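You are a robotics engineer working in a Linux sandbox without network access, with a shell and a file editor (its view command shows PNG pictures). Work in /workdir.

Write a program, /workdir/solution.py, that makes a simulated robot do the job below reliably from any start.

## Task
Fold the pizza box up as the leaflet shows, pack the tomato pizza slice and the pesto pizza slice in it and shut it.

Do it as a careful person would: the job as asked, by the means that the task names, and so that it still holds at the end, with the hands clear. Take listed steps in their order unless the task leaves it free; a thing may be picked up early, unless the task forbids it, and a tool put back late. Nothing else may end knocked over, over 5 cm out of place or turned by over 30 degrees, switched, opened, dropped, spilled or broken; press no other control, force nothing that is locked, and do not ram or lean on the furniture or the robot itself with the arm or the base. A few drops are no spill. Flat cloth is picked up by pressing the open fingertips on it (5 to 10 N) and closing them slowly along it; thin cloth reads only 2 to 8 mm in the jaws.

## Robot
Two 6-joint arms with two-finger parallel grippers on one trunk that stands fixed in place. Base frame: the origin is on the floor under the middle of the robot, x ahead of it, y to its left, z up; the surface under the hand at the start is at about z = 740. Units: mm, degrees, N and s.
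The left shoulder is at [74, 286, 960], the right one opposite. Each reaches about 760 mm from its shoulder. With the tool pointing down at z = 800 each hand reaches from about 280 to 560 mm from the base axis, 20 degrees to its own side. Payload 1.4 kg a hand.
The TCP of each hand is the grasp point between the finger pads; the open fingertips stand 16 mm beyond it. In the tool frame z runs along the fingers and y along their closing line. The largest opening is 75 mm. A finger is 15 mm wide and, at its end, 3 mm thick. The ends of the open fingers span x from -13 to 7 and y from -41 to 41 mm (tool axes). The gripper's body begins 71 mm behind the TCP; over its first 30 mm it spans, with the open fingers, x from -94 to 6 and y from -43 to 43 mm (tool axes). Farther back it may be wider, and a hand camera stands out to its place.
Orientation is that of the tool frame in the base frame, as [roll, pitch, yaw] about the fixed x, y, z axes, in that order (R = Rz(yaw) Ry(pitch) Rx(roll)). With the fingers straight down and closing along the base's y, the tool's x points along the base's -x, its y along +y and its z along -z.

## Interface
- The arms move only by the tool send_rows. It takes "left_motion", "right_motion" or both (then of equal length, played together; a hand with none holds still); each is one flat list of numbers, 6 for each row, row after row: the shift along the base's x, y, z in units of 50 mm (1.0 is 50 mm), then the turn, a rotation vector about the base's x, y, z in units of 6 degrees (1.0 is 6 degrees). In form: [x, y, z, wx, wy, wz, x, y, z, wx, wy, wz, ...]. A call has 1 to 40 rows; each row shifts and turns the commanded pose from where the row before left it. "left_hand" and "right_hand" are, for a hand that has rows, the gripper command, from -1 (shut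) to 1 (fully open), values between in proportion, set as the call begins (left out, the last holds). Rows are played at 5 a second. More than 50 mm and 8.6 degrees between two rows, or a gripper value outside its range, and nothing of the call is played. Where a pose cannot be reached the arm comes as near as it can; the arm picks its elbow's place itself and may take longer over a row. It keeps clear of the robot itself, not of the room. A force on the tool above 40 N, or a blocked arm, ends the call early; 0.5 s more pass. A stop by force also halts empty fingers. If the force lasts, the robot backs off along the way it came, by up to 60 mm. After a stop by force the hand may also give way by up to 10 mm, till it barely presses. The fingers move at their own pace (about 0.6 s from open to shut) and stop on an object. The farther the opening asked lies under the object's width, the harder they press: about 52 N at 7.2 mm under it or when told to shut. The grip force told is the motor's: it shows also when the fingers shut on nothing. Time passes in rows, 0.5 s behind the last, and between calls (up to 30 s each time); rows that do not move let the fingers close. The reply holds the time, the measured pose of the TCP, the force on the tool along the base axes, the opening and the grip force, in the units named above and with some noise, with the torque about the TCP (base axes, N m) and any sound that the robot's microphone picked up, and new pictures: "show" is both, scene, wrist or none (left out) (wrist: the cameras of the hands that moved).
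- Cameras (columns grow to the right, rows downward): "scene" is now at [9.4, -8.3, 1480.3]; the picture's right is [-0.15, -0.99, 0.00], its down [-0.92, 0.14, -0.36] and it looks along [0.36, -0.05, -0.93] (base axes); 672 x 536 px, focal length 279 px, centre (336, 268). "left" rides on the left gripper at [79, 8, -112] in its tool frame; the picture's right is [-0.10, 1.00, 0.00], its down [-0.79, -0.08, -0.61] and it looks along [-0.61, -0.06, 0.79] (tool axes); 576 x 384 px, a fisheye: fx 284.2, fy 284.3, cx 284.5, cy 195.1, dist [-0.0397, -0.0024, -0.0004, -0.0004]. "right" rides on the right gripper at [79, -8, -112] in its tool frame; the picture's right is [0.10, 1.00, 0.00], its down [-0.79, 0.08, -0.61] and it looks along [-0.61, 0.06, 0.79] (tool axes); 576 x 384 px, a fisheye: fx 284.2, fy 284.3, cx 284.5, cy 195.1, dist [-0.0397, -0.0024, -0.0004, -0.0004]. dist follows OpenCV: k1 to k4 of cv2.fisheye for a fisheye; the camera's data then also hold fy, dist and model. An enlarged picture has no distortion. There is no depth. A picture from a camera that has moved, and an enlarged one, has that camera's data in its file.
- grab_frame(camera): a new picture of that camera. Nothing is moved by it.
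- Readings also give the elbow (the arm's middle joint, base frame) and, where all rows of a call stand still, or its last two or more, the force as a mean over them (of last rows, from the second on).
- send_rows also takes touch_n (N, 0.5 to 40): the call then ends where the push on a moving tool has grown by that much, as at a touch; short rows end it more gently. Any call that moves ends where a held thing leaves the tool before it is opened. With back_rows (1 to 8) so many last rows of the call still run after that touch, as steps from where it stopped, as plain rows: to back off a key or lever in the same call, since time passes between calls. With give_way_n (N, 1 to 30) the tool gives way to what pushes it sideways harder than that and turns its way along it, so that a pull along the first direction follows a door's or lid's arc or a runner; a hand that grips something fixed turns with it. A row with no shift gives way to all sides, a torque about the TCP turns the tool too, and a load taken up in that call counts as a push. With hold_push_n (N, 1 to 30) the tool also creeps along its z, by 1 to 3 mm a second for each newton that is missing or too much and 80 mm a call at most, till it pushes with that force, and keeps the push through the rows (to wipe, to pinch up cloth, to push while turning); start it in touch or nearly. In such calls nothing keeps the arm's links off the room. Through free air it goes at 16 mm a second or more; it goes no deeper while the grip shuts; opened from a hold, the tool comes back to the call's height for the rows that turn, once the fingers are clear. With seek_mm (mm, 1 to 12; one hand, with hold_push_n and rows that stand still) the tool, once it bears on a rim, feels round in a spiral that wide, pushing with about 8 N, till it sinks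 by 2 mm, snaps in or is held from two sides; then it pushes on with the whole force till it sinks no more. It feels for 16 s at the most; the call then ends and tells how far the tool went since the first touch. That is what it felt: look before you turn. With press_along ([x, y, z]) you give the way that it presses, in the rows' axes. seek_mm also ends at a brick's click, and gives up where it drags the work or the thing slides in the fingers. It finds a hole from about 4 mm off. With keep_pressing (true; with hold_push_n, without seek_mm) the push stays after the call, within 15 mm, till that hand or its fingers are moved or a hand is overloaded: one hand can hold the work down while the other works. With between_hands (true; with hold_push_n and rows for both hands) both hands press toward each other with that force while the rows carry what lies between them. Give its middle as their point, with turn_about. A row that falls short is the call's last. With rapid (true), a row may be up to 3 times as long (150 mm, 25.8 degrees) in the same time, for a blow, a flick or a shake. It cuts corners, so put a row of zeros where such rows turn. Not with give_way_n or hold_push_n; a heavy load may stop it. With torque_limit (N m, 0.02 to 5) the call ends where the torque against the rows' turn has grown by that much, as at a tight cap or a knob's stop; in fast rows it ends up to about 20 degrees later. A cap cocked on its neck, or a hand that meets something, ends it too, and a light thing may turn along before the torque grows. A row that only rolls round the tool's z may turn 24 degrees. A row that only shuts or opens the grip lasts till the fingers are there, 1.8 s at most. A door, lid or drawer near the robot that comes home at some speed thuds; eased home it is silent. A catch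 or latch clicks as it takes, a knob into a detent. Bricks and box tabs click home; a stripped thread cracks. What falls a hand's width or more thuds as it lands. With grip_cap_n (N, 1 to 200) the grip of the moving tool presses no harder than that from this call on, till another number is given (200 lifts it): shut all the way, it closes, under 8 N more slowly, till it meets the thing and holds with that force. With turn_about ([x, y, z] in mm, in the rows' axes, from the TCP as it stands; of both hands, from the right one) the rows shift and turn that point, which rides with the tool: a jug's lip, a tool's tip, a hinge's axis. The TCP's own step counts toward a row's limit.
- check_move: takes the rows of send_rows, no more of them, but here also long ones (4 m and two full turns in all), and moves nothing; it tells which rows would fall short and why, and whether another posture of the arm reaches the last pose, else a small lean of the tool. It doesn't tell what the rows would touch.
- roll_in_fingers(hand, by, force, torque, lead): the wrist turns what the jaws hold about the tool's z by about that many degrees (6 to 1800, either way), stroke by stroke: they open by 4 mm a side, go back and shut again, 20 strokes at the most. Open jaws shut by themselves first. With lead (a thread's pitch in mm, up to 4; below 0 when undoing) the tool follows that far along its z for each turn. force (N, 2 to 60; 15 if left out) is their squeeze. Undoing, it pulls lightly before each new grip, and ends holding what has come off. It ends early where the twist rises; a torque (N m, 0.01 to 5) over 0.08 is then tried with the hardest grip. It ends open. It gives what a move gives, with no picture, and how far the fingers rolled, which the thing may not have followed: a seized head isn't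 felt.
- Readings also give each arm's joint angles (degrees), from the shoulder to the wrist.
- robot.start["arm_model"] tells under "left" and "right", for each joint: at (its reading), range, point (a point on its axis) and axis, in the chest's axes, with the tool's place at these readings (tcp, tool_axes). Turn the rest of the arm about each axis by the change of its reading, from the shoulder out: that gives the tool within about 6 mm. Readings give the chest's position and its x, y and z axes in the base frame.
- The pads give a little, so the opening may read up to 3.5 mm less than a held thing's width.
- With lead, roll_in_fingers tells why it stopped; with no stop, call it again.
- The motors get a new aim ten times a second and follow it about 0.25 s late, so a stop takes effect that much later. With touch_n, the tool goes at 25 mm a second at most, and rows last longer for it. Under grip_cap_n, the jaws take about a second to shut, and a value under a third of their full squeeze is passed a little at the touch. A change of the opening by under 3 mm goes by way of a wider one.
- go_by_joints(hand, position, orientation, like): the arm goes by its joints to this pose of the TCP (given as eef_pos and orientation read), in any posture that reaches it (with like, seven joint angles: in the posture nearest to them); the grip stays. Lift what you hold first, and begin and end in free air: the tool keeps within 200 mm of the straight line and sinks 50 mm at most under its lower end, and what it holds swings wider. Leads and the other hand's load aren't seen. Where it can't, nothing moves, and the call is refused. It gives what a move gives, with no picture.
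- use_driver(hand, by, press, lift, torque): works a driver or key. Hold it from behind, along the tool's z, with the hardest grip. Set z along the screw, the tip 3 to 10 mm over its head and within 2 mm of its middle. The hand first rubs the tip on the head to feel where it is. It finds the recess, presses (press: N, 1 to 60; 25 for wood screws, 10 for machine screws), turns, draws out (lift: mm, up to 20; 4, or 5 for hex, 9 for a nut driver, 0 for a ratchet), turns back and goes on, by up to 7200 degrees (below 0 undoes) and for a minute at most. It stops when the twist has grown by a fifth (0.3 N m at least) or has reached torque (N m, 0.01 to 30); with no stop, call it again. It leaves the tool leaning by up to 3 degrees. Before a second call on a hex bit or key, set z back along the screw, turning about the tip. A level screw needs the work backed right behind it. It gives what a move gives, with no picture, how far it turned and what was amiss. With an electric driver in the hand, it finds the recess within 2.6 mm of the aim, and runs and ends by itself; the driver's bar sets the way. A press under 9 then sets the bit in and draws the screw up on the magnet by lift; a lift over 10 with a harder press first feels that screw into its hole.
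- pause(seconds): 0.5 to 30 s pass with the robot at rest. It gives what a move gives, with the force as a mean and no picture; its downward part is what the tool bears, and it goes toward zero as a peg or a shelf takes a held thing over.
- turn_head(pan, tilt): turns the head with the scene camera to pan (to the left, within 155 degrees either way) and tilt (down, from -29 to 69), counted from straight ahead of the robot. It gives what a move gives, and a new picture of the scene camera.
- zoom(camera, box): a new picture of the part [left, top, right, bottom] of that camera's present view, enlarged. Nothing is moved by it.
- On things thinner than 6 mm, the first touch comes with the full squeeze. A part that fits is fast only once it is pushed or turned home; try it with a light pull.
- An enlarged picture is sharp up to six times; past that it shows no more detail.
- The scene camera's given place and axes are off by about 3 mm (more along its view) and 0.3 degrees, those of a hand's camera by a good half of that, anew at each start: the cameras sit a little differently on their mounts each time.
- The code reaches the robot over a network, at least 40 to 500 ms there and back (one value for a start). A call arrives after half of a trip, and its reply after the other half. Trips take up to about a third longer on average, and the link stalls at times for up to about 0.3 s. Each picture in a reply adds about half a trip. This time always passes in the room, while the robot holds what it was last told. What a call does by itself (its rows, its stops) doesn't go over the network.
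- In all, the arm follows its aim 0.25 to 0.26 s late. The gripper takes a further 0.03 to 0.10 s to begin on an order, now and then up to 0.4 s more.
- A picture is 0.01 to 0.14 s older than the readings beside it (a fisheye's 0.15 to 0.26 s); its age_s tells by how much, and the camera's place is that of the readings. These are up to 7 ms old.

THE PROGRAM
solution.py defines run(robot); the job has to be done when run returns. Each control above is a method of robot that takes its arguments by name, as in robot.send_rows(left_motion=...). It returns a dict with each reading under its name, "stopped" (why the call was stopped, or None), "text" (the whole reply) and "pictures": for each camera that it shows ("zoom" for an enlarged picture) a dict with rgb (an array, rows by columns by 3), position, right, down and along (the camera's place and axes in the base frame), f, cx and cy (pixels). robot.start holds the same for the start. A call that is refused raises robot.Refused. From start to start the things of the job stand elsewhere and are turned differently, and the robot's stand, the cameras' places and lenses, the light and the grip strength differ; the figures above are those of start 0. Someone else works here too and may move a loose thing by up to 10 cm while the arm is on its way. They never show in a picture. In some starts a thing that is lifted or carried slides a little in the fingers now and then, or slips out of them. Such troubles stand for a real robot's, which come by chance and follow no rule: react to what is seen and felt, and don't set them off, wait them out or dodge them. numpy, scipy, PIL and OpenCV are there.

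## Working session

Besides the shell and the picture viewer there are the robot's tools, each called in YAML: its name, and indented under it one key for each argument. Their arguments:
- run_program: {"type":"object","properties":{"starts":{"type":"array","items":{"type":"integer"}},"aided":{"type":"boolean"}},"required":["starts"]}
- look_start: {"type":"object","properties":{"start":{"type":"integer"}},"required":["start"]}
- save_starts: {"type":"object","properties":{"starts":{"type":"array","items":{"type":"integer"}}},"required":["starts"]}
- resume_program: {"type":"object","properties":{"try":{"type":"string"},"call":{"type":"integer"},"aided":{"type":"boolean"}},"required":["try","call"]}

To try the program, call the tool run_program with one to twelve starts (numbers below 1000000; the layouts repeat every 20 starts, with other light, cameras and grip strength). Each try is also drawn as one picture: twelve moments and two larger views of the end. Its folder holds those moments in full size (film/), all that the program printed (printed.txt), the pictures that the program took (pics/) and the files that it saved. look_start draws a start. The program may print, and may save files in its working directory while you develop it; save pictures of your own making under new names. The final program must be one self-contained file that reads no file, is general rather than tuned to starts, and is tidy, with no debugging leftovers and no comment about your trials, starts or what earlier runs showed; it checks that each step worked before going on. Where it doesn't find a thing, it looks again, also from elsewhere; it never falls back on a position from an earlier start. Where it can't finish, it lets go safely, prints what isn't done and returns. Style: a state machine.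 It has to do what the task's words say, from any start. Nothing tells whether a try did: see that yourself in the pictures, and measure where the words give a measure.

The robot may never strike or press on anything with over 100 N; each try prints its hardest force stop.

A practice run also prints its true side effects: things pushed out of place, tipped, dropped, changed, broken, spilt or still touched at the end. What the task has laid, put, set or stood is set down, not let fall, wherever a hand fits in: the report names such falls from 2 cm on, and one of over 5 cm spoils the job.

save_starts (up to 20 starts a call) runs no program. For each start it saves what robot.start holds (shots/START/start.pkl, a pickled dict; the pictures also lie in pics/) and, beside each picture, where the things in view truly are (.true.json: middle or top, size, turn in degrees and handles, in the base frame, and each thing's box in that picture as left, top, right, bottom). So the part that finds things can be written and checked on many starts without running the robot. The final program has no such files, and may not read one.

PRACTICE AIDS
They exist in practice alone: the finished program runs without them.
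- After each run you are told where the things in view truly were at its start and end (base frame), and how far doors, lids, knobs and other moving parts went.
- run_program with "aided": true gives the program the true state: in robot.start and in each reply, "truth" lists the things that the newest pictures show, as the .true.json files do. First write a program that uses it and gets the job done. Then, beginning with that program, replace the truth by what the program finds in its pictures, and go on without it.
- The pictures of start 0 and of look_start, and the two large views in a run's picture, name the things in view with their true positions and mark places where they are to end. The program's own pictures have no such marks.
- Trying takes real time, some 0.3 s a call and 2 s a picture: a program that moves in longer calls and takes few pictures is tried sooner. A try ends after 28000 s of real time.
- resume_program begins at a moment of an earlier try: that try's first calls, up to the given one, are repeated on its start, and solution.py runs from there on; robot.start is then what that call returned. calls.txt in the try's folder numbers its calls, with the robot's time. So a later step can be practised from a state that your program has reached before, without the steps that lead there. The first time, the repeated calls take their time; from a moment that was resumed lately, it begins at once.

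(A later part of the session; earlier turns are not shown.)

```bash
cd /workdir; F='s/roll_front:[0-9]* //; s/l\[[^]]*\] w[0-9.]* g[0-9]* F\[[^]]*\]//;s/T([^)]*)//'; sh V 070_start6 193 202 "$F"; echo; sh V 068_start2 258 267 "$F"; echo; sh V 070_start2 243 262 "$F"; echo; sh V 070_start2 284 302 "$F"
```

```text
193  r[  1 -84  55] w36.0 g0 F[ 0  1 -1]  front=90 inner=10 side+=84 side-=80 top=31
194  r[  1 -80  53] w36.1 g0 F[ 0  1 -3]  front=91 inner=13 side+=84 side-=80 top=39
195  r[  1 -76  48] w36.1 g0 F[ 0  1 -5]  front=92 inner=16 side+=83 side-=80 top=50
196  r[  1 -74  44] w35.8 g0 F[ 0  0 -6]  front=92 inner=22 side+=83 side-=80 top=59
197  r[  0 -74  35] w35.8 g0 F[  0   0 -10]  front=92 inner=42 side+=83 side-=81 top=55
198  r[ -1 -75  30] w35.8 g0 F[  0   0 -14]  front=92 inner=56 side+=83 side-=81 top=50
199  r[  0 -74  29] w29.3 g8 F[  1   1 -11]  front=92 inner=62 side+=84 side-=81 top=49
200  r[  0 -75  16] w28.7 g4 F[  0   1 -14]  front=91 inner=92 side+=85 side-=82 top=45
201  r[  1 -76  10] w28.2 g2 F[ 0  0 -2]  front=89 inner=96 side+=84 side-=84 top=48
202  r[ -1 -81  10] w8.0 g53 F[ 0  1 -4]  front=91 inner=123 side+=86 side-=86 top=56

258  r[ -1 -88  53] w35.9 g0 F[ 0  1 -1]  front=87 inner=6 side+=83 side-=86 top=43
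259  r[ -1 -83  53] w35.9 g0 F[ 0  1 -4]  front=91 inner=7 side+=83 side-=86 top=49
260  r[ -2 -80  49] w35.9 g0 F[ 0  1 -4]  front=91 inner=11 side+=84 side-=86 top=63
261  r[ -2 -79  43] w35.9 g0 F[ 1  1 -5]  front=91 inner=12 side+=87 side-=87 top=79
262  r[ -4 -78  38] w35.9 g0 F[ 1  1 -9]  front=91 inner=14 side+=88 side-=88 top=85
263  r[ -1 -73  10] w36.5 g3 F[ 0 -1 -6]  front=90 inner=32 side+=91 side-=90 top=97
264  r[ -1 -79   5] w27.1 g5 F[-1 -1 -1]  front=88 inner=55 side+=90 side-=90 top=95
265  r[  0 -79   4] w27.7 g0 F[ 0  0 -8]  front=88 inner=56 side+=89 side-=89 top=94
266  r[  1 -77   6] w28.0 g2 F[0 0 1]  front=88 inner=55 side+=89 side-=89 top=94
267  r[ -2 -82   6] w8.7 g38 F[0 0 0]  front=90 inner=110 side+=88 side-=88 top=70

243  r[  -3 -164    3] w0.1 g41 F[ 1  4 -5]  inner=5 side+=81 side-=84 top=12
244  r[  -5 -161    3] w0.1 g41 F[ 1  7 -8]  inner=5 side+=81 side-=84 top=12
245  r[  -5 -160    4] w0.1 g40 F[ 0  9 -8]  inner=5 side+=81 side-=84 top=12
246  r[  -7 -159    8] w0.1 g41 F[-1 10 -5]  inner=8 side+=81 side-=84 top=16
247  r[  -9 -130   35] w0.1 g41 F[ 0  8 -1]  front=16 inner=16 side+=81 side-=84 top=41
248  r[  -7 -111   53] w35.8 g0 F[ 1  4 -1]  front=67 inner=10 side+=81 side-=84 top=33
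249  r[  -6 -109   52] w36.1 g0 F[ 0  2 -1]  front=75 inner=10 side+=81 side-=84 top=33
250  r[  -6 -101   52] w36.1 g0 F[ 1  2 -2]  front=83 inner=10 side+=81 side-=84 top=32
251  r[ -7 -92  51] w35.9 g0 F[ 1  3 -3]  front=91 inner=10 side+=81 side-=84 top=37
252  r[ -7 -87  49] w35.9 g0 F[ 1  4 -5]  front=92 inner=14 side+=80 side-=84 top=50
253  r[ -9 -84  48] w35.8 g0 F[ 1  5 -8]  front=93 inner=17 side+=80 side-=82 top=60
254  r[-13 -81  47] w35.4 g0 F[  2   6 -13]  front=93 inner=24 side+=81 side-=82 top=60
255  r[-13 -80  44] w35.2 g0 F[  2   6 -20]  front=93 inner=32 side+=82 side-=82 top=59
256  r[-13 -81  43] w35.3 g0 F[  2   6 -22]  front=93 inner=32 side+=82 side-=82 top=60
257  r[-11 -80  44] w28.1 g0 F[  2   2 -15]  front=92 inner=32 side+=83 side-=83 top=61
258  r[-11 -81  42] w27.9 g0 F[  3   2 -23]  front=92 inner=33 side+=83 side-=84 top=62
259  r[-10 -81  43] w28.3 g0 F[  3   3 -15]  front=92 inner=32 side+=84 side-=85 top=64
260  r[ -7 -80  44] w0.2 g43 F[  3   2 -16]  front=92 inner=19 side+=84 side-=85 top=70
261  r[ -7 -80  44] w0.2 g44 F[  3   2 -16]  front=92 inner=19 side+=84 side-=85 top=70
262  r[ -7 -81  42] w0.2 g43 F[  3   2 -27]  front=92 inner=18 side+=85 side-=85 top=73

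284  r[   3 -159    2] w0.0 g43 F[ 0  1 -2]  front=53 inner=16 side+=81 side-=84 top=43
285  r[   4 -159    2] w0.0 g44 F[ 0  2 -2]  front=53 inner=16 side+=81 side-=84 top=43
286  r[  -1 -152    8] w0.0 g43 F[0 0 0]  front=53 inner=16 side+=81 side-=84 top=43
287  r[   0 -145   28] w0.0 g43 F[0 0 0]  front=53 inner=16 side+=81 side-=84 top=43
288  r[   1 -132   43] w0.0 g43 F[0 0 0]  front=53 inner=16 side+=81 side-=84 top=43
289  r[   1 -131   43] w35.9 g0 F[ 0  1 -1]  front=53 inner=16 side+=81 side-=84 top=43
290  r[   1 -118   47] w35.9 g0 F[ 0  1 -2]  front=53 inner=16 side+=81 side-=84 top=43
291  r[   1 -103   50] w35.9 g0 F[ 0  2 -2]  front=67 inner=16 side+=81 side-=84 top=43
292  r[  1 -88  48] w35.9 g0 F[ 0  1 -2]  front=79 inner=16 side+=81 side-=84 top=50
293  r[  0 -83  47] w35.9 g0 F[ 0  1 -2]  front=84 inner=18 side+=81 side-=84 top=54
294  r[  0 -80  44] w35.9 g0 F[ 0  1 -3]  front=87 inner=21 side+=81 side-=84 top=61
295  r[  1 -77  43] w35.6 g0 F[ 0  1 -6]  front=91 inner=26 side+=82 side-=85 top=64
296  r[ -1 -76  36] w36.1 g0 F[  0   1 -10]  front=91 inner=32 side+=83 side-=84 top=64
297  r[ -1 -76  32] w35.8 g0 F[  0   1 -15]  front=91 inner=47 side+=84 side-=85 top=61
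298  r[  1 -74  12] w28.3 g2 F[ 0 -1 -5]  front=89 inner=46 side+=90 side-=90 top=97
299  r[  2 -75   0] w28.4 g3 F[ 0  0 -8]  front=89 inner=50 side+=90 side-=90 top=97
300  r[  1 -75   2] w28.5 g3 F[ 0 -1  0]  front=88 inner=50 side+=90 side-=90 top=97
301  r[  0 -80   4] w8.3 g56 F[ 0  0 -2]  front=90 inner=111 side+=87 side-=88 top=70
302  r[  0 -80   4] w9.0 g10 F[ 0  0 -2]  front=90 inner=110 side+=88 side-=88 top=70
```

```bash
cd /workdir; ls; wc -l src/*; cat mk.py
```

```text
L
S
V
b.sh
dev
dev_v1
geo.py
m.png
mk.py
mont.py
pics
rect.py
runs
shots
solution.py
src
src_v1
src_v2
start0
t
   99 src/a_geometry.py
  101 src/b_blank.py
  176 src/c_arm.py
  395 src/d_sight.py
   60 src/e_room.py
   50 src/e_slices.py
  183 src/f_motion.py
  131 src/g_places.py
  235 src/h_folds.py
  126 src/i_lid.py
  167 src/j_pack.py
  112 src/k_job.py
 1835 total
import sys,glob,base64,pickle,zlib,os,re
# mk.py final | mk.py dev [stop_at] [checkpoint files...]
s=''.join(open(f).read().strip('\n')+'\n\n\n' for f in sorted(glob.glob('src/*.py')))
if sys.argv[1]!='final':
    cps=[(re.search(r'cp_(.*)_\d+',f).group(1),pickle.load(open(f,'rb'))) for f in sys.argv[3:]]
    cp=base64.b64encode(zlib.compress(pickle.dumps(cps))) if cps else None
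    s+='STOP_AT=%r\nCHECKPOINT=%r\n'%(sys.argv[2] if len(sys.argv)>2 else None,cp)+open('dev/dbg.py').read()+open('dev/trace.py').read()
    if os.path.exists('dev/extra.py'): s+=open('dev/extra.py').read()
open('solution.py','w').write(s.rstrip()+'\n')
compile(s,'solution.py','exec')
```

```bash
cd /workdir; cat src/a_geometry.py src/b_blank.py
```

```text
"""Folds a pizza box from its flat blank, packs two slices in it and shuts it.

Units are mm, degrees and N. The box frame has its origin on the table under the
middle of the box's floor, +y toward the lid and +z up.
"""
import cmath
import itertools
import math
import re
from collections import Counter, namedtuple

import cv2
import numpy as np
from scipy.spatial.transform import Rotation


class Trouble(Exception):
    """A step did not go as planned."""


# --------------------------------------------------------------------------- geometry

X, Y, Z = np.eye(3)
HANDS = ('left', 'right')


def sin(degrees):
    return math.sin(math.radians(degrees))


def cos(degrees):
    return math.cos(math.radians(degrees))


def bearing(x, y):
    return math.degrees(math.atan2(y, x))


def wrap(degrees):
    return (degrees + 180) % 360 - 180


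def vec(*values):
    return np.array(values, float)


def unit(v):
    return v / (np.linalg.norm(v, axis=-1, keepdims=True) + 1e-12)


def turn(axis, degrees):
    """Matrix of a turn about a unit axis."""
    x, y, z = axis
    k = np.array([[0, -z, y], [z, 0, -x], [-y, x, 0]])
    return np.eye(3) + sin(degrees) * k + (1 - cos(degrees)) * k @ k


def turn_vector(matrix):
    return np.degrees(Rotation.from_matrix(matrix).as_rotvec())


def turn_matrix(vector):
    return Rotation.from_rotvec(np.radians(vector)).as_matrix()


class Frame(namedtuple('Frame', 'R t')):
    """A rigid placement: maps local points to its parent's frame."""

    def __call__(self, points):
        return np.asarray(points, float) @ self.R.T + self.t

    def __mul__(self, other):
        return Frame(self.R @ other.R, self(other.t))

    def inverse(self):
        return Frame(self.R.T, -self.t @ self.R)


def flat(x, y, yaw, z=0.0):
    return Frame(turn(Z, yaw), vec(x, y, z))


def swing(point, axis, degrees):
    """A turn about the line through a point."""
    R = turn(axis, degrees)
    return Frame(R, point - R @ point)


def between(a, b, share):
    return Frame(turn_matrix(turn_vector(b.R @ a.R.T) * share) @ a.R, a.t + (b.t - a.t) * share)


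def apart(a, b):
    """Distance between two places on the table, with 2 mm for each degree."""
    return math.hypot(*(a.t - b.t)[:2], 2 * bearing(*(a.R.T @ b.R)[:2, 0]))


HOME = flat(0, 0, 0)

# --------------------------------------------------------------------------- the blank

HALF = 1.5


def mirror(outline):
    return [(-x, y) for x, y in outline[::-1]]


def symmetric(outline):
    return outline + mirror(outline)


SIDE = [(81.5, -83.2), (118, -83.2), (118, 83.2), (81.5, 83.2)]
FRONT_EAR = [(84, -83.2), (84, -129.3), (106.5, -129.3), (116.2, -110), (116.2, -83.2)]
BACK_EAR = [(84, 83.2), (116.2, 83.2), (116.2, 108), (106.5, 127.6), (84, 127.6)]
WING = [(77, 130), (82, 131), (88, 135), (95, 143.5), (106, 161.5), (106, 268.8), (77, 280)]
SLOT = [(26, -81.7), (26, -77), (62.5, -77), (62.5, -81.7)]

Panel = namedtuple('Panel', 'parent hinge axis outline')
PANELS = {
    'base': Panel(None, None, None, symmetric([(81.5, -86.6), (81.5, 86.6)])),
    'side+': Panel('base', vec(81.5, 0, 0), -Y, SIDE),
    'side-': Panel('base', vec(-81.5, 0, 0), Y, mirror(SIDE)),
    'front ear+': Panel('side+', vec(100, -83.2, 0), -X, FRONT_EAR),
    'front ear-': Panel('side-', vec(-100, -83.2, 0), -X, mirror(FRONT_EAR)),
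    'back ear+': Panel('side+', vec(100, 83.2, 0), X, BACK_EAR),
    'back ear-': Panel('side-', vec(-100, 83.2, 0), X, mirror(BACK_EAR)),
    'front': Panel('base', vec(0, -86.6, 0), -X,
                   symmetric([(82.5, -123.7), (82.5, -91), (81, -86.6)])),
    'top': Panel('front', vec(0, -123.7, 0), -X, symmetric([(78, -130.5), (78, -123.7)])),
    'inner': Panel('top', vec(0, -130.5, 0), -X, symmetric(
        [(26, -164), (28, -167), (60, -167), (62, -164), (75, -164), (78, -130.5)])),
    'back': Panel('base', vec(0, 86.6, 0), X, symmetric([(81, 86.6), (81, 123.7)])),
    'lid': Panel('back', vec(0, 123.7, 0), X, symmetric([(77, 123.7), (77, 286.9)])),
    'wing+': Panel('lid', vec(77, 210, 0), -Y, WING),
    'wing-': Panel('lid', vec(-77, 210, 0), Y, mirror(WING)),
    'flap': Panel('lid', vec(0, 286.9, 0), X, symmetric([(71.5, 286.9), (60.3, 315.5)])),
}
NAMES = list(PANELS)
CREASES = NAMES[1:]


def lineage(name):
    """The creases that carry a panel, its own first."""
    return [name] + lineage(PANELS[name].parent) if PANELS[name].parent else []


def panel_frames(angles):
    """Where each panel's part of the flat pattern lies in the box frame."""
    frames = {'base': flat(0, 0, 0, HALF)}
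    for name, angle in zip(CREASES, angles):
        panel = PANELS[name]
        frames[name] = frames[panel.parent] * swing(panel.hinge, panel.axis, angle)
    return list(frames.values())


class Pattern:
    """The flat pattern as a lookup table, and points along all of its edges."""
    CORNER, SCALE, GAP = vec(-125, -175), 4, 4.0

    def __init__(self):
        shapes = [(k, p.outline) for k, p in enumerate(PANELS.values())]
        slots = [SLOT, mirror(SLOT)]
        self.table = np.full((500 * self.SCALE, 250 * self.SCALE), 255, np.uint8)
        for label, outline in shapes + [(255, slot) for slot in slots]:
            pixels = np.round((np.array(outline) - self.CORNER) * self.SCALE)
            cv2.fillPoly(self.table, [pixels.astype(np.int32)], label)
        rows = []
        for label, outline in shapes + [(0, slot) for slot in slots]:
            for a, b in zip(np.array(outline, float), np.roll(outline, -1, 0)):
                length, along = np.linalg.norm(b - a), unit(b - a)
                count = int(length / self.GAP - 0.2)
                rows += [[label, *(a + along * (1 + (i + 0.5) / count * (length - 2))), 0, *along, 0]
                         for i in range(count)]
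        rows = np.array(rows)
        self.owner, self.points, self.along = rows[:, 0].astype(int), rows[:, 1:4], rows[:, 4:7]
        self.outward = np.cross(self.along, Z)
        self.carries = np.array([[c in lineage(n) for c in CREASES] for n in NAMES])

    def label(self, xy):
        index = (xy - self.CORNER) * self.SCALE + 0.5
        index = np.clip(index, 0, vec(*self.table.shape[::-1]) - 1).astype(int)
        return self.table[index[..., 1], index[..., 0]]

    def cast(self, frames, eye, rays, skip=None, panels=None):
        """How far along each ray the first panel lies, and which it is (-1 for none)."""
        reach, which = np.full(len(rays), np.inf), np.full(len(rays), -1)
        for k in range(len(frames)) if panels is None else panels:
            start, way = frames[k].inverse()(eye), rays @ frames[k].R
            for face in (-HALF, 0, HALF):
                s = (face - start[2]) / (way[:, 2] + 1e-9)
                hit = (self.label(start[:2] + s[:, None] * way[:, :2]) == k) & (s > 0) & (s < reach)
                if skip is not None:
                    hit &= skip != k
                reach[hit], which[hit] = s[hit], k
        return reach, which


PATTERN = Pattern()
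```

```bash
cd /workdir; cat src/c_arm.py
```

```text
# --------------------------------------------------------------------------- the arms

TIP = vec(0, 0, 16)
OPEN = 75.0
JOINTS = [0, 1, 3, 4, 5, 6]
STIFFNESS = vec(80, 80, 80, 10, 10, 10)
PLAY = vec(0.33, 0.15, 0.12, 0.1, 0.22, 0.5)
DRAG = vec(0.16, 0.35, 0.25, 0.15, 0.2, 0.2)
SAG = vec(0, 0.06, 0.25, 0.5, 0.5, 1.5)
MOST_GIVE = 130
HAND = np.array([(x, side * y, z) for side in (-1, 1) for x, y, z in (
    (0, 41, 0), (-25, 45, -25), (6, 43, -87), (-45, 43, -87), (-94, 43, -87), (-94, 43, -117),
    (95, 22, -112), (95, 22, -150), (0, 40, -182), (-85, 40, -182))], float)
FINGERS = HAND[:, 2] > -50
GRIPPER = (HAND[:, 2] > -120) & (HAND[:, 0] < 50)

Pose = namedtuple('Pose', 'R t push at', defaults=(None, vec(0, 0, 0)))
Pose.__doc__ = """Tool axes, the middle between the fingertips, and a push made at a tool point."""


def placed(frame, pose):
    push = None if pose.push is None else frame.R @ pose.push
    return Pose(frame.R @ pose.R, frame(pose.t), push, pose.at)


def raised(pose, height):
    return Pose(pose.R, pose.t + Z * height)


def drawn_back(pose, distance):
    return Pose(pose.R, pose.t - pose.R @ Z * distance)


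def off_platform(tool):
    """How far a hand keeps from the platform that carries the robot's trunk."""
    points = Frame(tool.R, tool.t)(HAND)
    return np.maximum(points[:, 0] - np.where(GRIPPER, 182, 160), points[:, 2] - np.where(GRIPPER, 905, 870)).min()


def down(yaw, lean=0):
    """Tool axes with the fingers down, closing along y at yaw 0, the wrist leaning toward +y."""
    return turn(-X, lean) @ turn(Z, yaw) @ np.diag([-1.0, 1, -1])


class Chain:
    """Kinematics of one arm, from the base frame to the middle between the fingertips."""

    def __init__(self, model, chest):
        self.zero = np.array(model['at'])[JOINTS]
        self.limits = np.array(model['range'])[JOINTS]
        self.axes = unit(np.array(model['axis'])[JOINTS]) @ chest.R.T
        self.points = chest(np.array(model['point'])[JOINTS])
        u, _, v = np.linalg.svd(np.array(model['tool_axes']).T)
        self.tool = chest * Frame(u @ v, model['tcp'] + u @ v @ TIP)
        roll = self.axes[5]
        self.wrist = self.points[5] + roll * ((self.points[4] - self.points[5]) @ roll)
        self.wrist_in_tool = self.tool.inverse()(self.wrist)
        self.ahead = np.cross(self.axes[1], Z)
        self.upright = np.cross(self.axes[4], self.axes[1])

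    def forward(self, q):
        """The tool's frame, and each joint's axis and a point on it."""
        frame, axes, points = HOME, [], []
        for axis, point, angle in zip(self.axes, self.points, q - self.zero):
            axes.append(frame.R @ axis)
            points.append(frame(point))
            frame = frame * swing(point, axis, angle)
        return frame * self.tool, np.array(axes), np.array(points)

    def inverse(self, pose):
        """Joint angles for a pose, and their least margin to a limit (below 0: out of reach)."""
        def planar(v):
            return complex(v @ self.ahead, v[2])

        def angle(c):
            return math.degrees(cmath.phase(c))

        origin, pitch_axis, roll_axis = self.points[0], self.axes[1], self.axes[5]
        wrist = pose.t + pose.R @ self.wrist_in_tool - origin
        pan = wrap(bearing(*self.ahead[:2]) - bearing(*wrist[:2]))
        back = turn(Z, pan)
        R = back @ pose.R @ self.tool.R.T
        spindle = R @ roll_axis
        sway = math.degrees(math.asin(roll_axis @ pitch_axis)
                            - math.asin(max(-1, min(1, spindle @ pitch_axis))))
        pitch = angle(planar(self.upright) / (planar(spindle) + 1e-9))
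        rest = (turn(pitch_axis, pitch) @ turn(self.axes[4], sway)).T @ R @ self.axes[4]
        roll = bearing(rest @ self.axes[4], rest @ np.cross(roll_axis, self.axes[4]))
        shoulder, elbow, fore, centre = (planar(p - origin) for p in (*self.points[1:4], self.wrist))
        goal = planar(back @ wrist) - (centre - fore) * cmath.rect(1, -math.radians(pitch)) - shoulder
        upper, lower = elbow - shoulder, fore - elbow
        bend = (abs(goal) ** 2 - abs(upper) ** 2 - abs(lower) ** 2) / (2 * abs(upper) * abs(lower))
        flex = math.degrees(math.acos(max(-1, min(1, bend)))) + angle(lower / upper)
        lift = angle((upper + lower * cmath.rect(1, -math.radians(flex))) / goal)
        middle = self.limits.mean(1)
        change = vec(-pan * self.axes[0, 2], lift, flex, pitch - lift - flex, sway, roll)
        q = middle + wrap(self.zero + change - middle)
        return q, min(self.margin(q), (0.95 - bend) * 60)

    def margin(self, q):
        return np.minimum(q - self.limits[:, 0], self.limits[:, 1] - q).min()

    def nearest(self, pose):
        """A pose at the same place, turned as little as the joints' limits demand."""
        for _ in range(8):
            q, margin = self.inverse(pose)
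            if margin > 2:
                break
            pose = Pose(self.forward(np.clip(q, self.limits[:, 0] + 5, self.limits[:, 1] - 5))[0].R, pose.t)
        return pose

    def give(self, q, pose):
        """How far the joints trail their command under a pose's push, and the tool with them."""
        tool, axes, points = self.forward(q)
        angles = np.degrees(np.cross(axes, tool(pose.at) - points) @ pose.push / 1000 / STIFFNESS)
        return angles, np.linalg.norm(self.forward(q + angles)[0](-TIP) - tool(-TIP))

    def sag(self, q):
        """How far the links hang below what the motors read."""
        tool, axes, points = self.forward(q)
        weights = (((points[1] + points[2]) / 2, 15, 1), ((points[2] + points[3]) / 2, 10, 2),
                   (points[4], 4, 3), (tool((-20, 0, -126)), 9, 5))
        load = sum(-np.cross(axes, centre - points)[:, 2] * weight * (np.arange(6) <= link)
                   for centre, weight, link in weights)
        return SAG * load / 1000


class Arm:
    """What is known of one arm: its readings, its last command and the slack in its joints."""

    def __init__(self, name, start):
        self.name = name
        self.chain = Chain(start['arm_model'][name], Frame(np.eye(3), vec(0, 0, start['chest position'][2])))
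        self.q = np.array(start[name + '_joint angles'])[JOINTS]
        self.slack = np.zeros(6)
        self.lead, self.trim, self.aimed = np.zeros(6), np.zeros(6), self.q
        self.lens_shift = np.zeros(3)
        self.read(start)
        self.command, self.adrift = self.reading, False

    def read(self, reply):
        R = Rotation.from_euler('xyz', reply[self.name + '_orientation'], degrees=True).as_matrix()
        self.reading = Frame(R, reply[self.name + '_eef_pos'] + R @ TIP)
        self.width = reply[self.name + '_grip_width']
        self.squeeze = reply[self.name + '_grasp_force']
        self.follow(self.chain.inverse(self.reading)[0])

    def follow(self, q):
        """The links trail the motors within the joints' play."""
        self.slack = np.clip(self.slack - (q - self.q), -PLAY, PLAY)
        self.q = q

    def links(self, offsets):
        return self.q + self.slack + self.chain.sag(self.q) + offsets

    def command_for(self, pose, offsets):
        """The command that brings the true tool to a pose, through slack, drag and softness."""
        q, margin = self.chain.inverse(pose)
        if margin < 0:
            raise Trouble('a pose of the %s hand is out of reach' % self.name)
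        q = q - offsets - self.chain.sag(q) + self.trim
        if pose.push is None:
            extra = self.lead = np.clip(self.lead + 4 * (q - self.aimed), -PLAY - DRAG, PLAY + DRAG)
        else:
            extra, distance = self.chain.give(q, pose)
            extra, self.lead = extra * min(1, MOST_GIVE / (distance + 1e-9)), np.zeros(6)
        self.aimed = q
        return self.chain.forward(np.clip(q + extra, *(self.chain.limits + (1, -1)).T))[0]

    def pushing(self):
        """The force that the fingertips exert, from how far the joints trail their command."""
        tool, axes, points = self.chain.forward(self.q)
        weight = 1 / (DRAG * STIFFNESS)
        levers = np.cross(axes, tool.t - points) / 1000
        torques = np.radians(self.chain.inverse(self.command)[0] - self.q) * STIFFNESS
        return np.linalg.lstsq(levers * weight[:, None], torques * weight, rcond=None)[0]
```

```bash
cd /workdir; cat src/d_sight.py
```

```text
# --------------------------------------------------------------------------- seeing


class Picture:
    """A picture with its lens and the place that the readings give for its camera."""

    def __init__(self, data):
        self.data = data
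        self.frame = Frame(np.array([data['right'], data['down'], data['along']]).T,
                           np.array(data['position']))
        self.rgb = cv2.GaussianBlur(data['rgb'].astype(np.float32), (0, 0), 0.8)
        self.size = vec(*self.rgb.shape[1::-1])
        self.focal = vec(data['f'], data.get('fy', data['f']))
        self.centre = vec(data['cx'], data['cy'])
        self.fisheye = data.get('model') == 'fisheye'

    def stretch(self, angle):
        return 1 + sum(k * angle ** (2 * i + 2) for i, k in enumerate(self.data['dist']))

    def project(self, points):
        """Pixels of points given in the camera's frame."""
        if not self.fisheye:
            return points[..., :2] / np.maximum(points[..., 2:], 1) * self.focal + self.centre
        radius = np.linalg.norm(points[..., :2], axis=-1, keepdims=True) + 1e-9
        angle = np.arctan2(radius, points[..., 2:])
        return points[..., :2] / radius * angle * self.stretch(angle) * self.focal + self.centre

    def rays(self, pixels):
        flat_ = (pixels - self.centre) / self.focal
        if not self.fisheye:
            return unit(np.concatenate([flat_, np.ones_like(flat_[..., :1])], -1))
        radius = np.linalg.norm(flat_, axis=-1, keepdims=True) + 1e-9
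        angle = radius
        for _ in range(4):
            angle = radius / self.stretch(angle)
        return np.concatenate([flat_ / radius * np.sin(angle), np.cos(angle)], -1)

    def shows(self, pixels, border=3):
        return ((pixels > border) & (pixels < self.size - 1 - border)).all(-1)

    def sample(self, pixels):
        """Colours at pixels; black outside the picture."""
        grid = pixels.reshape(len(pixels), -1, 2).astype(np.float32)
        colours = cv2.remap(self.rgb, grid, None, cv2.INTER_LINEAR, borderValue=0)
        return colours.reshape(pixels.shape[:-1] + (3,))


def image_normals(view, points, along, outward):
    """Pixels of edge points, and the unit normals of the edges there, pointing outward."""
    pixels = view(points)
    normals = unit((view(points + 0.3 * along) - pixels)[:, ::-1] * (1, -1))
    side = np.sign(((view(points + 0.3 * outward) - pixels) * normals).sum(1))
    return pixels, normals * side[:, None]


def find_lens_shift(picture, tool, width):
    """How far a hand's camera sits from its given place, from the outline of the fingers."""
    rows = []
    for side in (-1, 1):
        for f in np.linspace(0.05, 1, 10):
            rows.append([(6, side * (width / 2 + 3 + 4.1 * f), -1 - 23 * f), (0, side * 0.18, -1), side * Y])
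            rows.append([(-6 - 16 * f, side * (width / 2 + 0.2 - 0.45 * f), -1 - 23 * f), (-0.7, 0, -1), -side * Y])
        rows += [[(6, side * (width / 2 + y), -0.2), Y, Z] for y in (1.2, 1.5, 1.8)]
    points, along, outward = np.array(rows, float).transpose(1, 0, 2)
    to_camera = picture.frame.inverse() * tool
    shift = np.zeros(3)
    for reach in (12, 6, 3, 2):
        def view(p):
            return picture.project(to_camera(p - shift))
        pixels, normals = image_normals(view, points, along, outward)
        steps = np.arange(-reach - 1, reach + 1.1, 0.25)
        light = picture.sample(pixels[:, None] + normals[:, None] * steps[:, None]).mean(2)
        rise = (light[:, 8:] - light[:, :-8]) * (light[:, :-8] < 90)
        peak = rise.max(1)
        near = np.abs(np.arange(rise.shape[1]) - rise.argmax(1)[:, None]) < 8
        mass = np.maximum(rise - 0.6 * peak[:, None], 0) * near
        offset = mass @ steps[4:-4] / (mass.sum(1) + 1e-9)
        slope = np.stack([((view(points - 0.1 * v) - pixels) * normals).sum(1) * 10 for v in np.eye(3)], 1)
        change = np.zeros(3)
        for i in range(5):
            weight = (peak > 10) / (1 + ((offset - slope @ change) / max(0.4, reach / 3 / (1 + i))) ** 2)
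            change = np.linalg.solve(slope.T @ (slope * weight[:, None]) + 0.02 * np.eye(3),
                                     slope.T @ (weight * offset) - 0.02 * shift)
        shift = shift + change
    return shift


def chroma(colours):
    """Log ratios of red to green and of green to blue, which shade does not change."""
    return -np.diff(np.log(colours + 8), axis=-1)


def redness(colours):
    return chroma(colours[..., :2])[..., 0]


def table_chroma(picture):
    """The green of the table in a picture."""
    colours = picture.rgb[::4, ::4].reshape(-1, 3)
    red, green = chroma(colours[colours.max(1) > 70]).T
    chosen = (green - red > 0.12) & (red < 0.02) & (green > -0.05) & (green < 0.3)
    return vec(np.median(red[chosen]), np.median(green[chosen])) if chosen.sum() > 100 else vec(-0.1, 0.12)


class Palette:
    """Tells card from table in one camera's pictures, by the ratio of red to green."""

    def __init__(self, picture):
        self.table = float(table_chroma(picture)[0])
        self.card = self.table + 0.3

    def learn(self, colours):
        """Takes the two hues from colours of which most are card or table."""
        hues = redness(colours[colours.max(-1) > 70])
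        card, table = self.card, self.table
        for _ in range(4):
            parts = [hues[np.abs(hues - hue) < (card - table) / 2] for hue in (card, table)]
            if min(map(len, parts)) < 40:
                return
            card, table = map(np.median, parts)
        if card - table > 0.2:
            self.card, self.table = float(card), float(table)

    def level(self, colours):
        """1 for the card's hue, -1 for the table's."""
        return (2 * redness(colours) - self.card - self.table) / (self.card - self.table)

    def classes(self, colours):
        """1 for card, -1 for table, 0 for anything else."""
        level, lit = self.level(colours), colours.max(-1) > 50
        return lit * (((level > 0.35) & (level < 3)).astype(int) - ((level < -0.5) & (level > -2.2)))


class Fit(namedtuple('Fit', 'x P index agree judged')):
    def good(self, share=0.6):
        return self.agree.sum() >= max(30, share * self.judged.sum())


FAR, NEAR = (36, 22, 12, 6, 3, 3), (14, 8, 4, 3)
PLACE, ANGLES = slice(0, 4), slice(4, 18)
OFFSETS = {'left': slice(18, 24), 'right': slice(24, 30), 'scene': slice(30, 36)}


class Belief:
    """Kalman estimate of the box's place, its crease angles and each camera's errors."""

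    def __init__(self, arms, pictures):
        self.arms, self.room, self.finished = arms, None, set()
        self.x = np.zeros(36)
        self.x[3] = 740
        joints = [0.5, 0.8, 1.2, 1.3, 1.2, 1.5]
        self.P = np.diag(np.r_[300, 300, 90, 1, [0.3] * 14, joints, joints, 3, 3, 3, [0.3] * 3] ** 2)
        self.palettes = {name: Palette(pictures[name]) for name in OFFSETS}

    @property
    def box(self):
        return flat(*self.x[PLACE])

    def angle(self, name):
        return self.x[4 + CREASES.index(name)]

    def doubt(self, name):
        k = 4 + CREASES.index(name)
        return math.sqrt(self.P[k, k])

    def expect(self, name, angle, doubt):
        """Forget what was known of a crease and start from a guess."""
        k = 4 + CREASES.index(name)
        self.P[k], self.P[:, k] = 0, 0
        self.x[k], self.P[k, k] = angle, doubt ** 2

    def finish(self, name, angle=None):
        """Takes a crease to be folded for good."""
        self.expect(name, self.angle(name) if angle is None else angle, 1.5)
        self.finished.add(name)

    def loosen(self, part, doubts):
        self.P[part, part] += np.diag(np.square(doubts))

    def unsettle(self, names, doubt):
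        self.loosen(ANGLES, [doubt * (name in names and name not in self.finished) for name in CREASES])

    def panel(self, name):
        return panel_frames(self.x[ANGLES])[NAMES.index(name)]

    def edges(self):
        """Points along the panels' edges, in the box frame."""
        R, t = (np.array(part)[PATTERN.owner] for part in zip(*panel_frames(self.x[ANGLES])))
        return np.einsum('nij,nj->ni', R, PATTERN.points) + t

    def tool(self, hand):
        arm = self.arms[hand]
        return arm.chain.forward(arm.links(self.x[OFFSETS[hand]]))[0]

    def camera(self, name, picture, x):
        """The camera's true frame, and its twist (turn, shift at the origin) per unit of error."""
        errors = x[OFFSETS[name]]
        if name == 'scene':
            frame = Frame(turn_matrix(errors[3:]) @ picture.frame.R, picture.frame.t + errors[:3])
            turns = np.r_[np.zeros((3, 3)), np.radians(np.eye(3))]
            return frame, turns, np.r_[np.eye(3), np.cross(frame.t, turns[3:])]
        arm = self.arms[name]
        tool, axes, points = arm.chain.forward(arm.links(errors))
        mount = arm.reading.inverse() * picture.frame
        turns = np.radians(axes)
        return tool * Frame(mount.R, mount.t + arm.lens_shift), turns, np.cross(points, turns)

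    def over_table(self, eye, rays):
        """Which rays end on the bare table."""
        ground = eye + rays * (self.x[3] - eye[2]) / np.minimum(rays[:, 2:], -1e-6)
        return self.room.bare(ground) if self.room else np.ones(len(rays), bool)

    def outline(self, name, picture, x):
        """The model's edge points that the camera sees, in the box frame, and what lies behind."""
        frames = panel_frames(x[ANGLES])
        to_camera = self.camera(name, picture, x)[0].inverse() * flat(*x[PLACE])
        eye = to_camera.inverse().t
        R, t = (np.array(part)[PATTERN.owner] for part in zip(*frames))
        local = np.einsum('nji,nj->ni', R, eye - t) - PATTERN.points
        facing = (local * PATTERN.outward).sum(1) > 0
        own = PATTERN.points + Z * (HALF * np.sign(local[:, 2]) * np.where(facing, -1, 1))[:, None]
        points = np.einsum('nij,nj->ni', R, own) + t
        seen = to_camera(points)
        k = np.flatnonzero(picture.shows(picture.project(seen)) & (seen[:, 2] > 20))
        points, rays = points[k], points[k] - eye
        along, outward = (np.einsum('nij,nj->ni', R[k], v[k]) for v in (PATTERN.along, PATTERN.outward))
        aside = unit(np.cross(rays, along))
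        aside *= np.sign((aside * outward).sum(1))[:, None]
        distance = np.linalg.norm(rays, axis=1)
        beside = [rays + d * aside for d in (-0.7, 1, 1 + 5 * distance[:, None] / picture.focal[0])]
        reach, _ = PATTERN.cast(frames, eye, np.concatenate(beside), np.tile(PATTERN.owner[k], 3))
        gap = (reach.reshape(3, -1) - 1) * distance
        keep = (gap[0] > -2) & (gap[1:].min(0) > 8)
        on_table = np.isinf(gap[1:]).all(0)
        keep &= on_table | np.isfinite(gap[1:]).all(0)
        return k[keep], own[k][keep], along[keep], aside[keep], facing[k][keep], on_table[keep]

    def linearise(self, name, picture, x, index, own, normals):
        """Where edge points fall along their image normals, and its slope to the state."""
        frames, box = panel_frames(x[ANGLES]), flat(*x[PLACE])
        camera, turns, shifts = self.camera(name, picture, x)
        owner = PATTERN.owner[index]
        R, t = (np.array(part)[owner] for part in zip(*frames))
        points = box(np.einsum('nij,nj->ni', R, own) + t)
        to_camera = camera.inverse()

        def across(p):
            return (picture.project(to_camera(p)) * normals).sum(1)

        value = across(points)
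        pull = np.stack([across(points + 0.1 * v) - value for v in np.eye(3)], 1) * 10
        moment = np.cross(points, pull)
        slope = np.zeros((len(points), len(x)))
        slope[:, [0, 1, 3]] = pull
        slope[:, 2] = np.radians(np.cross(points - box.t, pull)[:, 2])
        hinges = [(box * f, PANELS[c]) for f, c in zip(frames[1:], CREASES)]
        axes = np.radians([f.R @ p.axis for f, p in hinges])
        pivots = np.array([f(p.hinge) for f, p in hinges])
        slope[:, ANGLES] = (moment @ axes.T + pull @ np.cross(pivots, axes).T) * PATTERN.carries[owner]
        slope[:, OFFSETS[name]] = -(moment @ turns.T + pull @ shifts.T)
        return value, slope, points

    def find_edges(self, name, picture, pixels, normals, reach):
        """Where card gives way to table along each normal: offset, found, and judgeable."""
        palette = self.palettes[name]
        steps = np.arange(-reach - 3, reach + 3.1, 0.5)
        colours = picture.sample(pixels[:, None] + normals[:, None] * steps[:, None])
        palette.learn(colours[:, [0, -1]])
        kind = palette.classes(colours)
        tint = colours[..., 0] - colours[..., 1] * math.exp((palette.card + palette.table) / 2)
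        drop = tint[:, 4:-8] - tint[:, 8:-4]
        score = drop * ((kind[:, :-12] == 1) & (kind[:, 12:] == -1))
        best = np.clip((score / (1 + (steps[6:-6] / reach) ** 2)).argmax(1), 1, score.shape[1] - 2)
        before, peak, after = (drop[np.arange(len(best)), best + d] for d in (-1, 0, 1))
        fine = np.clip(0.5 * (before - after) / np.minimum(before - 2 * peak + after, -1e-6), -1, 1)
        found = score[np.arange(len(best)), best] > 4
        return steps[6:-6][best] + 0.5 * fine, found, (kind[:, 0] != 0) & (kind[:, -1] != 0)

    def fit(self, name, picture, start=None, reaches=FAR):
        """Best state for a picture: the state, its covariance, and which edge points agree."""
        x = (self.x if start is None else start).copy()
        prior = np.linalg.inv(self.P)
        for reach in reaches:
            index, own, along, aside, facing, on_table = self.outline(name, picture, x)
            index, own, along, aside, facing = (v[on_table] for v in (index, own, along, aside, facing))
            if len(index) < 10:
                return Fit(self.x, self.P, index, np.zeros(len(index), bool), np.zeros(len(index), bool))
            box, to_camera = flat(*x[PLACE]), self.camera(name, picture, x)[0].inverse()
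            points = self.linearise(name, picture, x, index, own, np.zeros(2))[2]
            pixels, normals = image_normals(lambda p: picture.project(to_camera(p)), points,
                                            along @ box.R.T, aside @ box.R.T)
            offset, found, judged = self.find_edges(name, picture, pixels, normals, reach)
            goal = (pixels * normals).sum(1) + offset
            for i in range(3):
                value, slope, _ = self.linearise(name, picture, x, index, own, normals)
                miss, spread = goal - value, max(0.7, reach / 4 / (1 + i / 2))
                weight = found * np.where(facing, 0.1, 0.3) / (spread * (1 + (miss / spread) ** 2)) ** 2
                information = slope.T @ (slope * weight[:, None]) + prior
                x = x + np.linalg.solve(information, slope.T @ (weight * miss) - prior @ (x - self.x))
        agree = found & (np.abs(miss) < 1.5)
        eye = to_camera.inverse().t
        return Fit(x, np.linalg.inv(information), index, agree, judged & self.over_table(eye, points - eye) | agree)

    def search(self, name, picture, radius, turns):
        """The state with the box moved to where its silhouette best matches the picture."""
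        cell, x = 2.5, self.x.copy()
        camera, box = self.camera(name, picture, x)[0], self.box

        def grid(half):
            steps = np.arange(-round(half / cell), round(half / cell) + 1) * cell
            return np.stack([*np.meshgrid(steps, steps + 70), np.full((len(steps),) * 2, HALF)], -1)

        seen = camera.inverse()(box(grid(300 + radius)))
        kind = self.palettes[name].classes(picture.sample(picture.project(seen))) * (seen[..., 2] > 20)
        kind, points, eye = kind.astype(np.float32), grid(300), box.inverse()(camera.t)
        which = PATTERN.cast(panel_frames(x[ANGLES]), eye, points.reshape(-1, 3) - eye)[1]
        shape = (which >= 0).reshape(points.shape[:2]).astype(np.float32)
        band = np.ones((11, 11), np.uint8)
        template = 2 * shape - 0.8 * cv2.erode(shape, band) - cv2.dilate(shape, band)
        middle, best = (len(shape) - 1) / 2, (-np.inf,)
        for yaw in turns:
            spin = cv2.getRotationMatrix2D((middle, middle), -float(yaw), 1)
            turned = cv2.warpAffine(template, spin, template.shape)
            score = (3 * cv2.matchTemplate(kind, turned, cv2.TM_CCORR)
                     - cv2.matchTemplate(np.abs(kind), np.abs(turned), cv2.TM_CCORR))
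            _, peak, _, where = cv2.minMaxLoc(score)
            best = max(best, (peak, yaw, where))
        moved = box * flat(*(np.array(best[2]) - (len(score) - 1) / 2) * cell, 0) * swing(70 * Y, Z, best[1])
        x[:3] = *moved.t[:2], x[2] + best[1]
        return x

    def mismatch(self, name, picture, x):
        """How many sampled pixels show card where the state has table, or the reverse."""
        pixels = np.stack(np.meshgrid(*(np.arange(2, size - 2, 4.0) for size in picture.size)), -1).reshape(-1, 2)
        kind = self.palettes[name].classes(picture.sample(pixels[None])[0])
        camera, box = self.camera(name, picture, x)[0], flat(*x[PLACE])
        rays = picture.rays(pixels) @ camera.R.T
        used = (kind != 0) & self.over_table(camera.t, rays)
        which = PATTERN.cast(panel_frames(x[ANGLES]), box.inverse()(camera.t), rays[used] @ box.R)[1]
        return int(((which >= 0) != (kind[used] > 0)).sum())

    def decide(self, name, picture, guesses):
        """Starts from the one of several guesses at some creases that best matches a picture."""
        def misfit(guess):
            x = self.x.copy()
            x[[ANGLES.start + CREASES.index(crease) for crease in guess]] = list(guess.values())
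            return self.mismatch(name, picture, x)

        for crease, angle in min(guesses, key=misfit).items():
            self.expect(crease, angle, 8)

    def settle(self, name, picture, fit):
        """Tries other angles for each crease that is in doubt."""
        for k, crease in enumerate(CREASES, ANGLES.start):
            if self.doubt(crease) > 15:
                starts = [np.where(np.arange(len(fit.x)) == k, angle, fit.x) for angle in range(0, 121, 10)]
                start = min(starts, key=lambda x: self.mismatch(name, picture, x))
                fit = min(fit, self.fit(name, picture, start, NEAR), key=lambda f: self.mismatch(name, picture, f.x))
        return fit

    def find(self, name, picture, middle):
        """Looks for the box all round a place, turned any way."""
        x, P = self.x.copy(), self.P.copy()
        self.x[:3] = middle
        self.x = self.search(name, picture, 260, range(-180, 180, 4))
        self.P[:3], self.P[:, :3] = 0, 0
        self.loosen(PLACE, [10, 10, 4, 0])
        fit = self.update(name, picture)
        if fit is None:
            self.x, self.P = x, P
        return fit

    def update(self, name, picture):
        """Takes in a picture. Returns the fit, or None if the box is not recognised in it."""
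        bent = [crease for crease in CREASES if abs(self.angle(crease)) > 3 and name != 'scene']
        self.unsettle(bent, 1.5)
        known = self.P.copy()
        fit = self.settle(name, picture, self.fit(name, picture))
        if not fit.good(0.8):
            self.unsettle(bent, 10)
            self.loosen(OFFSETS[name], [0.5] * 6)
            self.loosen(PLACE, [3, 3, 1, 0])
            fit = max(fit, self.fit(name, picture), key=lambda f: f.agree.sum() - 8 * (f is not fit))
        if not fit.good():
            start = self.search(name, picture, 130, range(-36, 37, 3))
            fit = self.fit(name, picture, start, NEAR)
            if not fit.good() or (fit.x - self.x) @ np.linalg.solve(self.P, fit.x - self.x) > 30:
                self.loosen(PLACE, [60, 60, 20, 0])
                fit = self.fit(name, picture, start, NEAR)
            fit = self.settle(name, picture, fit)
        self.P = known
        if not fit.good():
            return None
        self.x, self.P = fit.x, fit.P
        return fit
```

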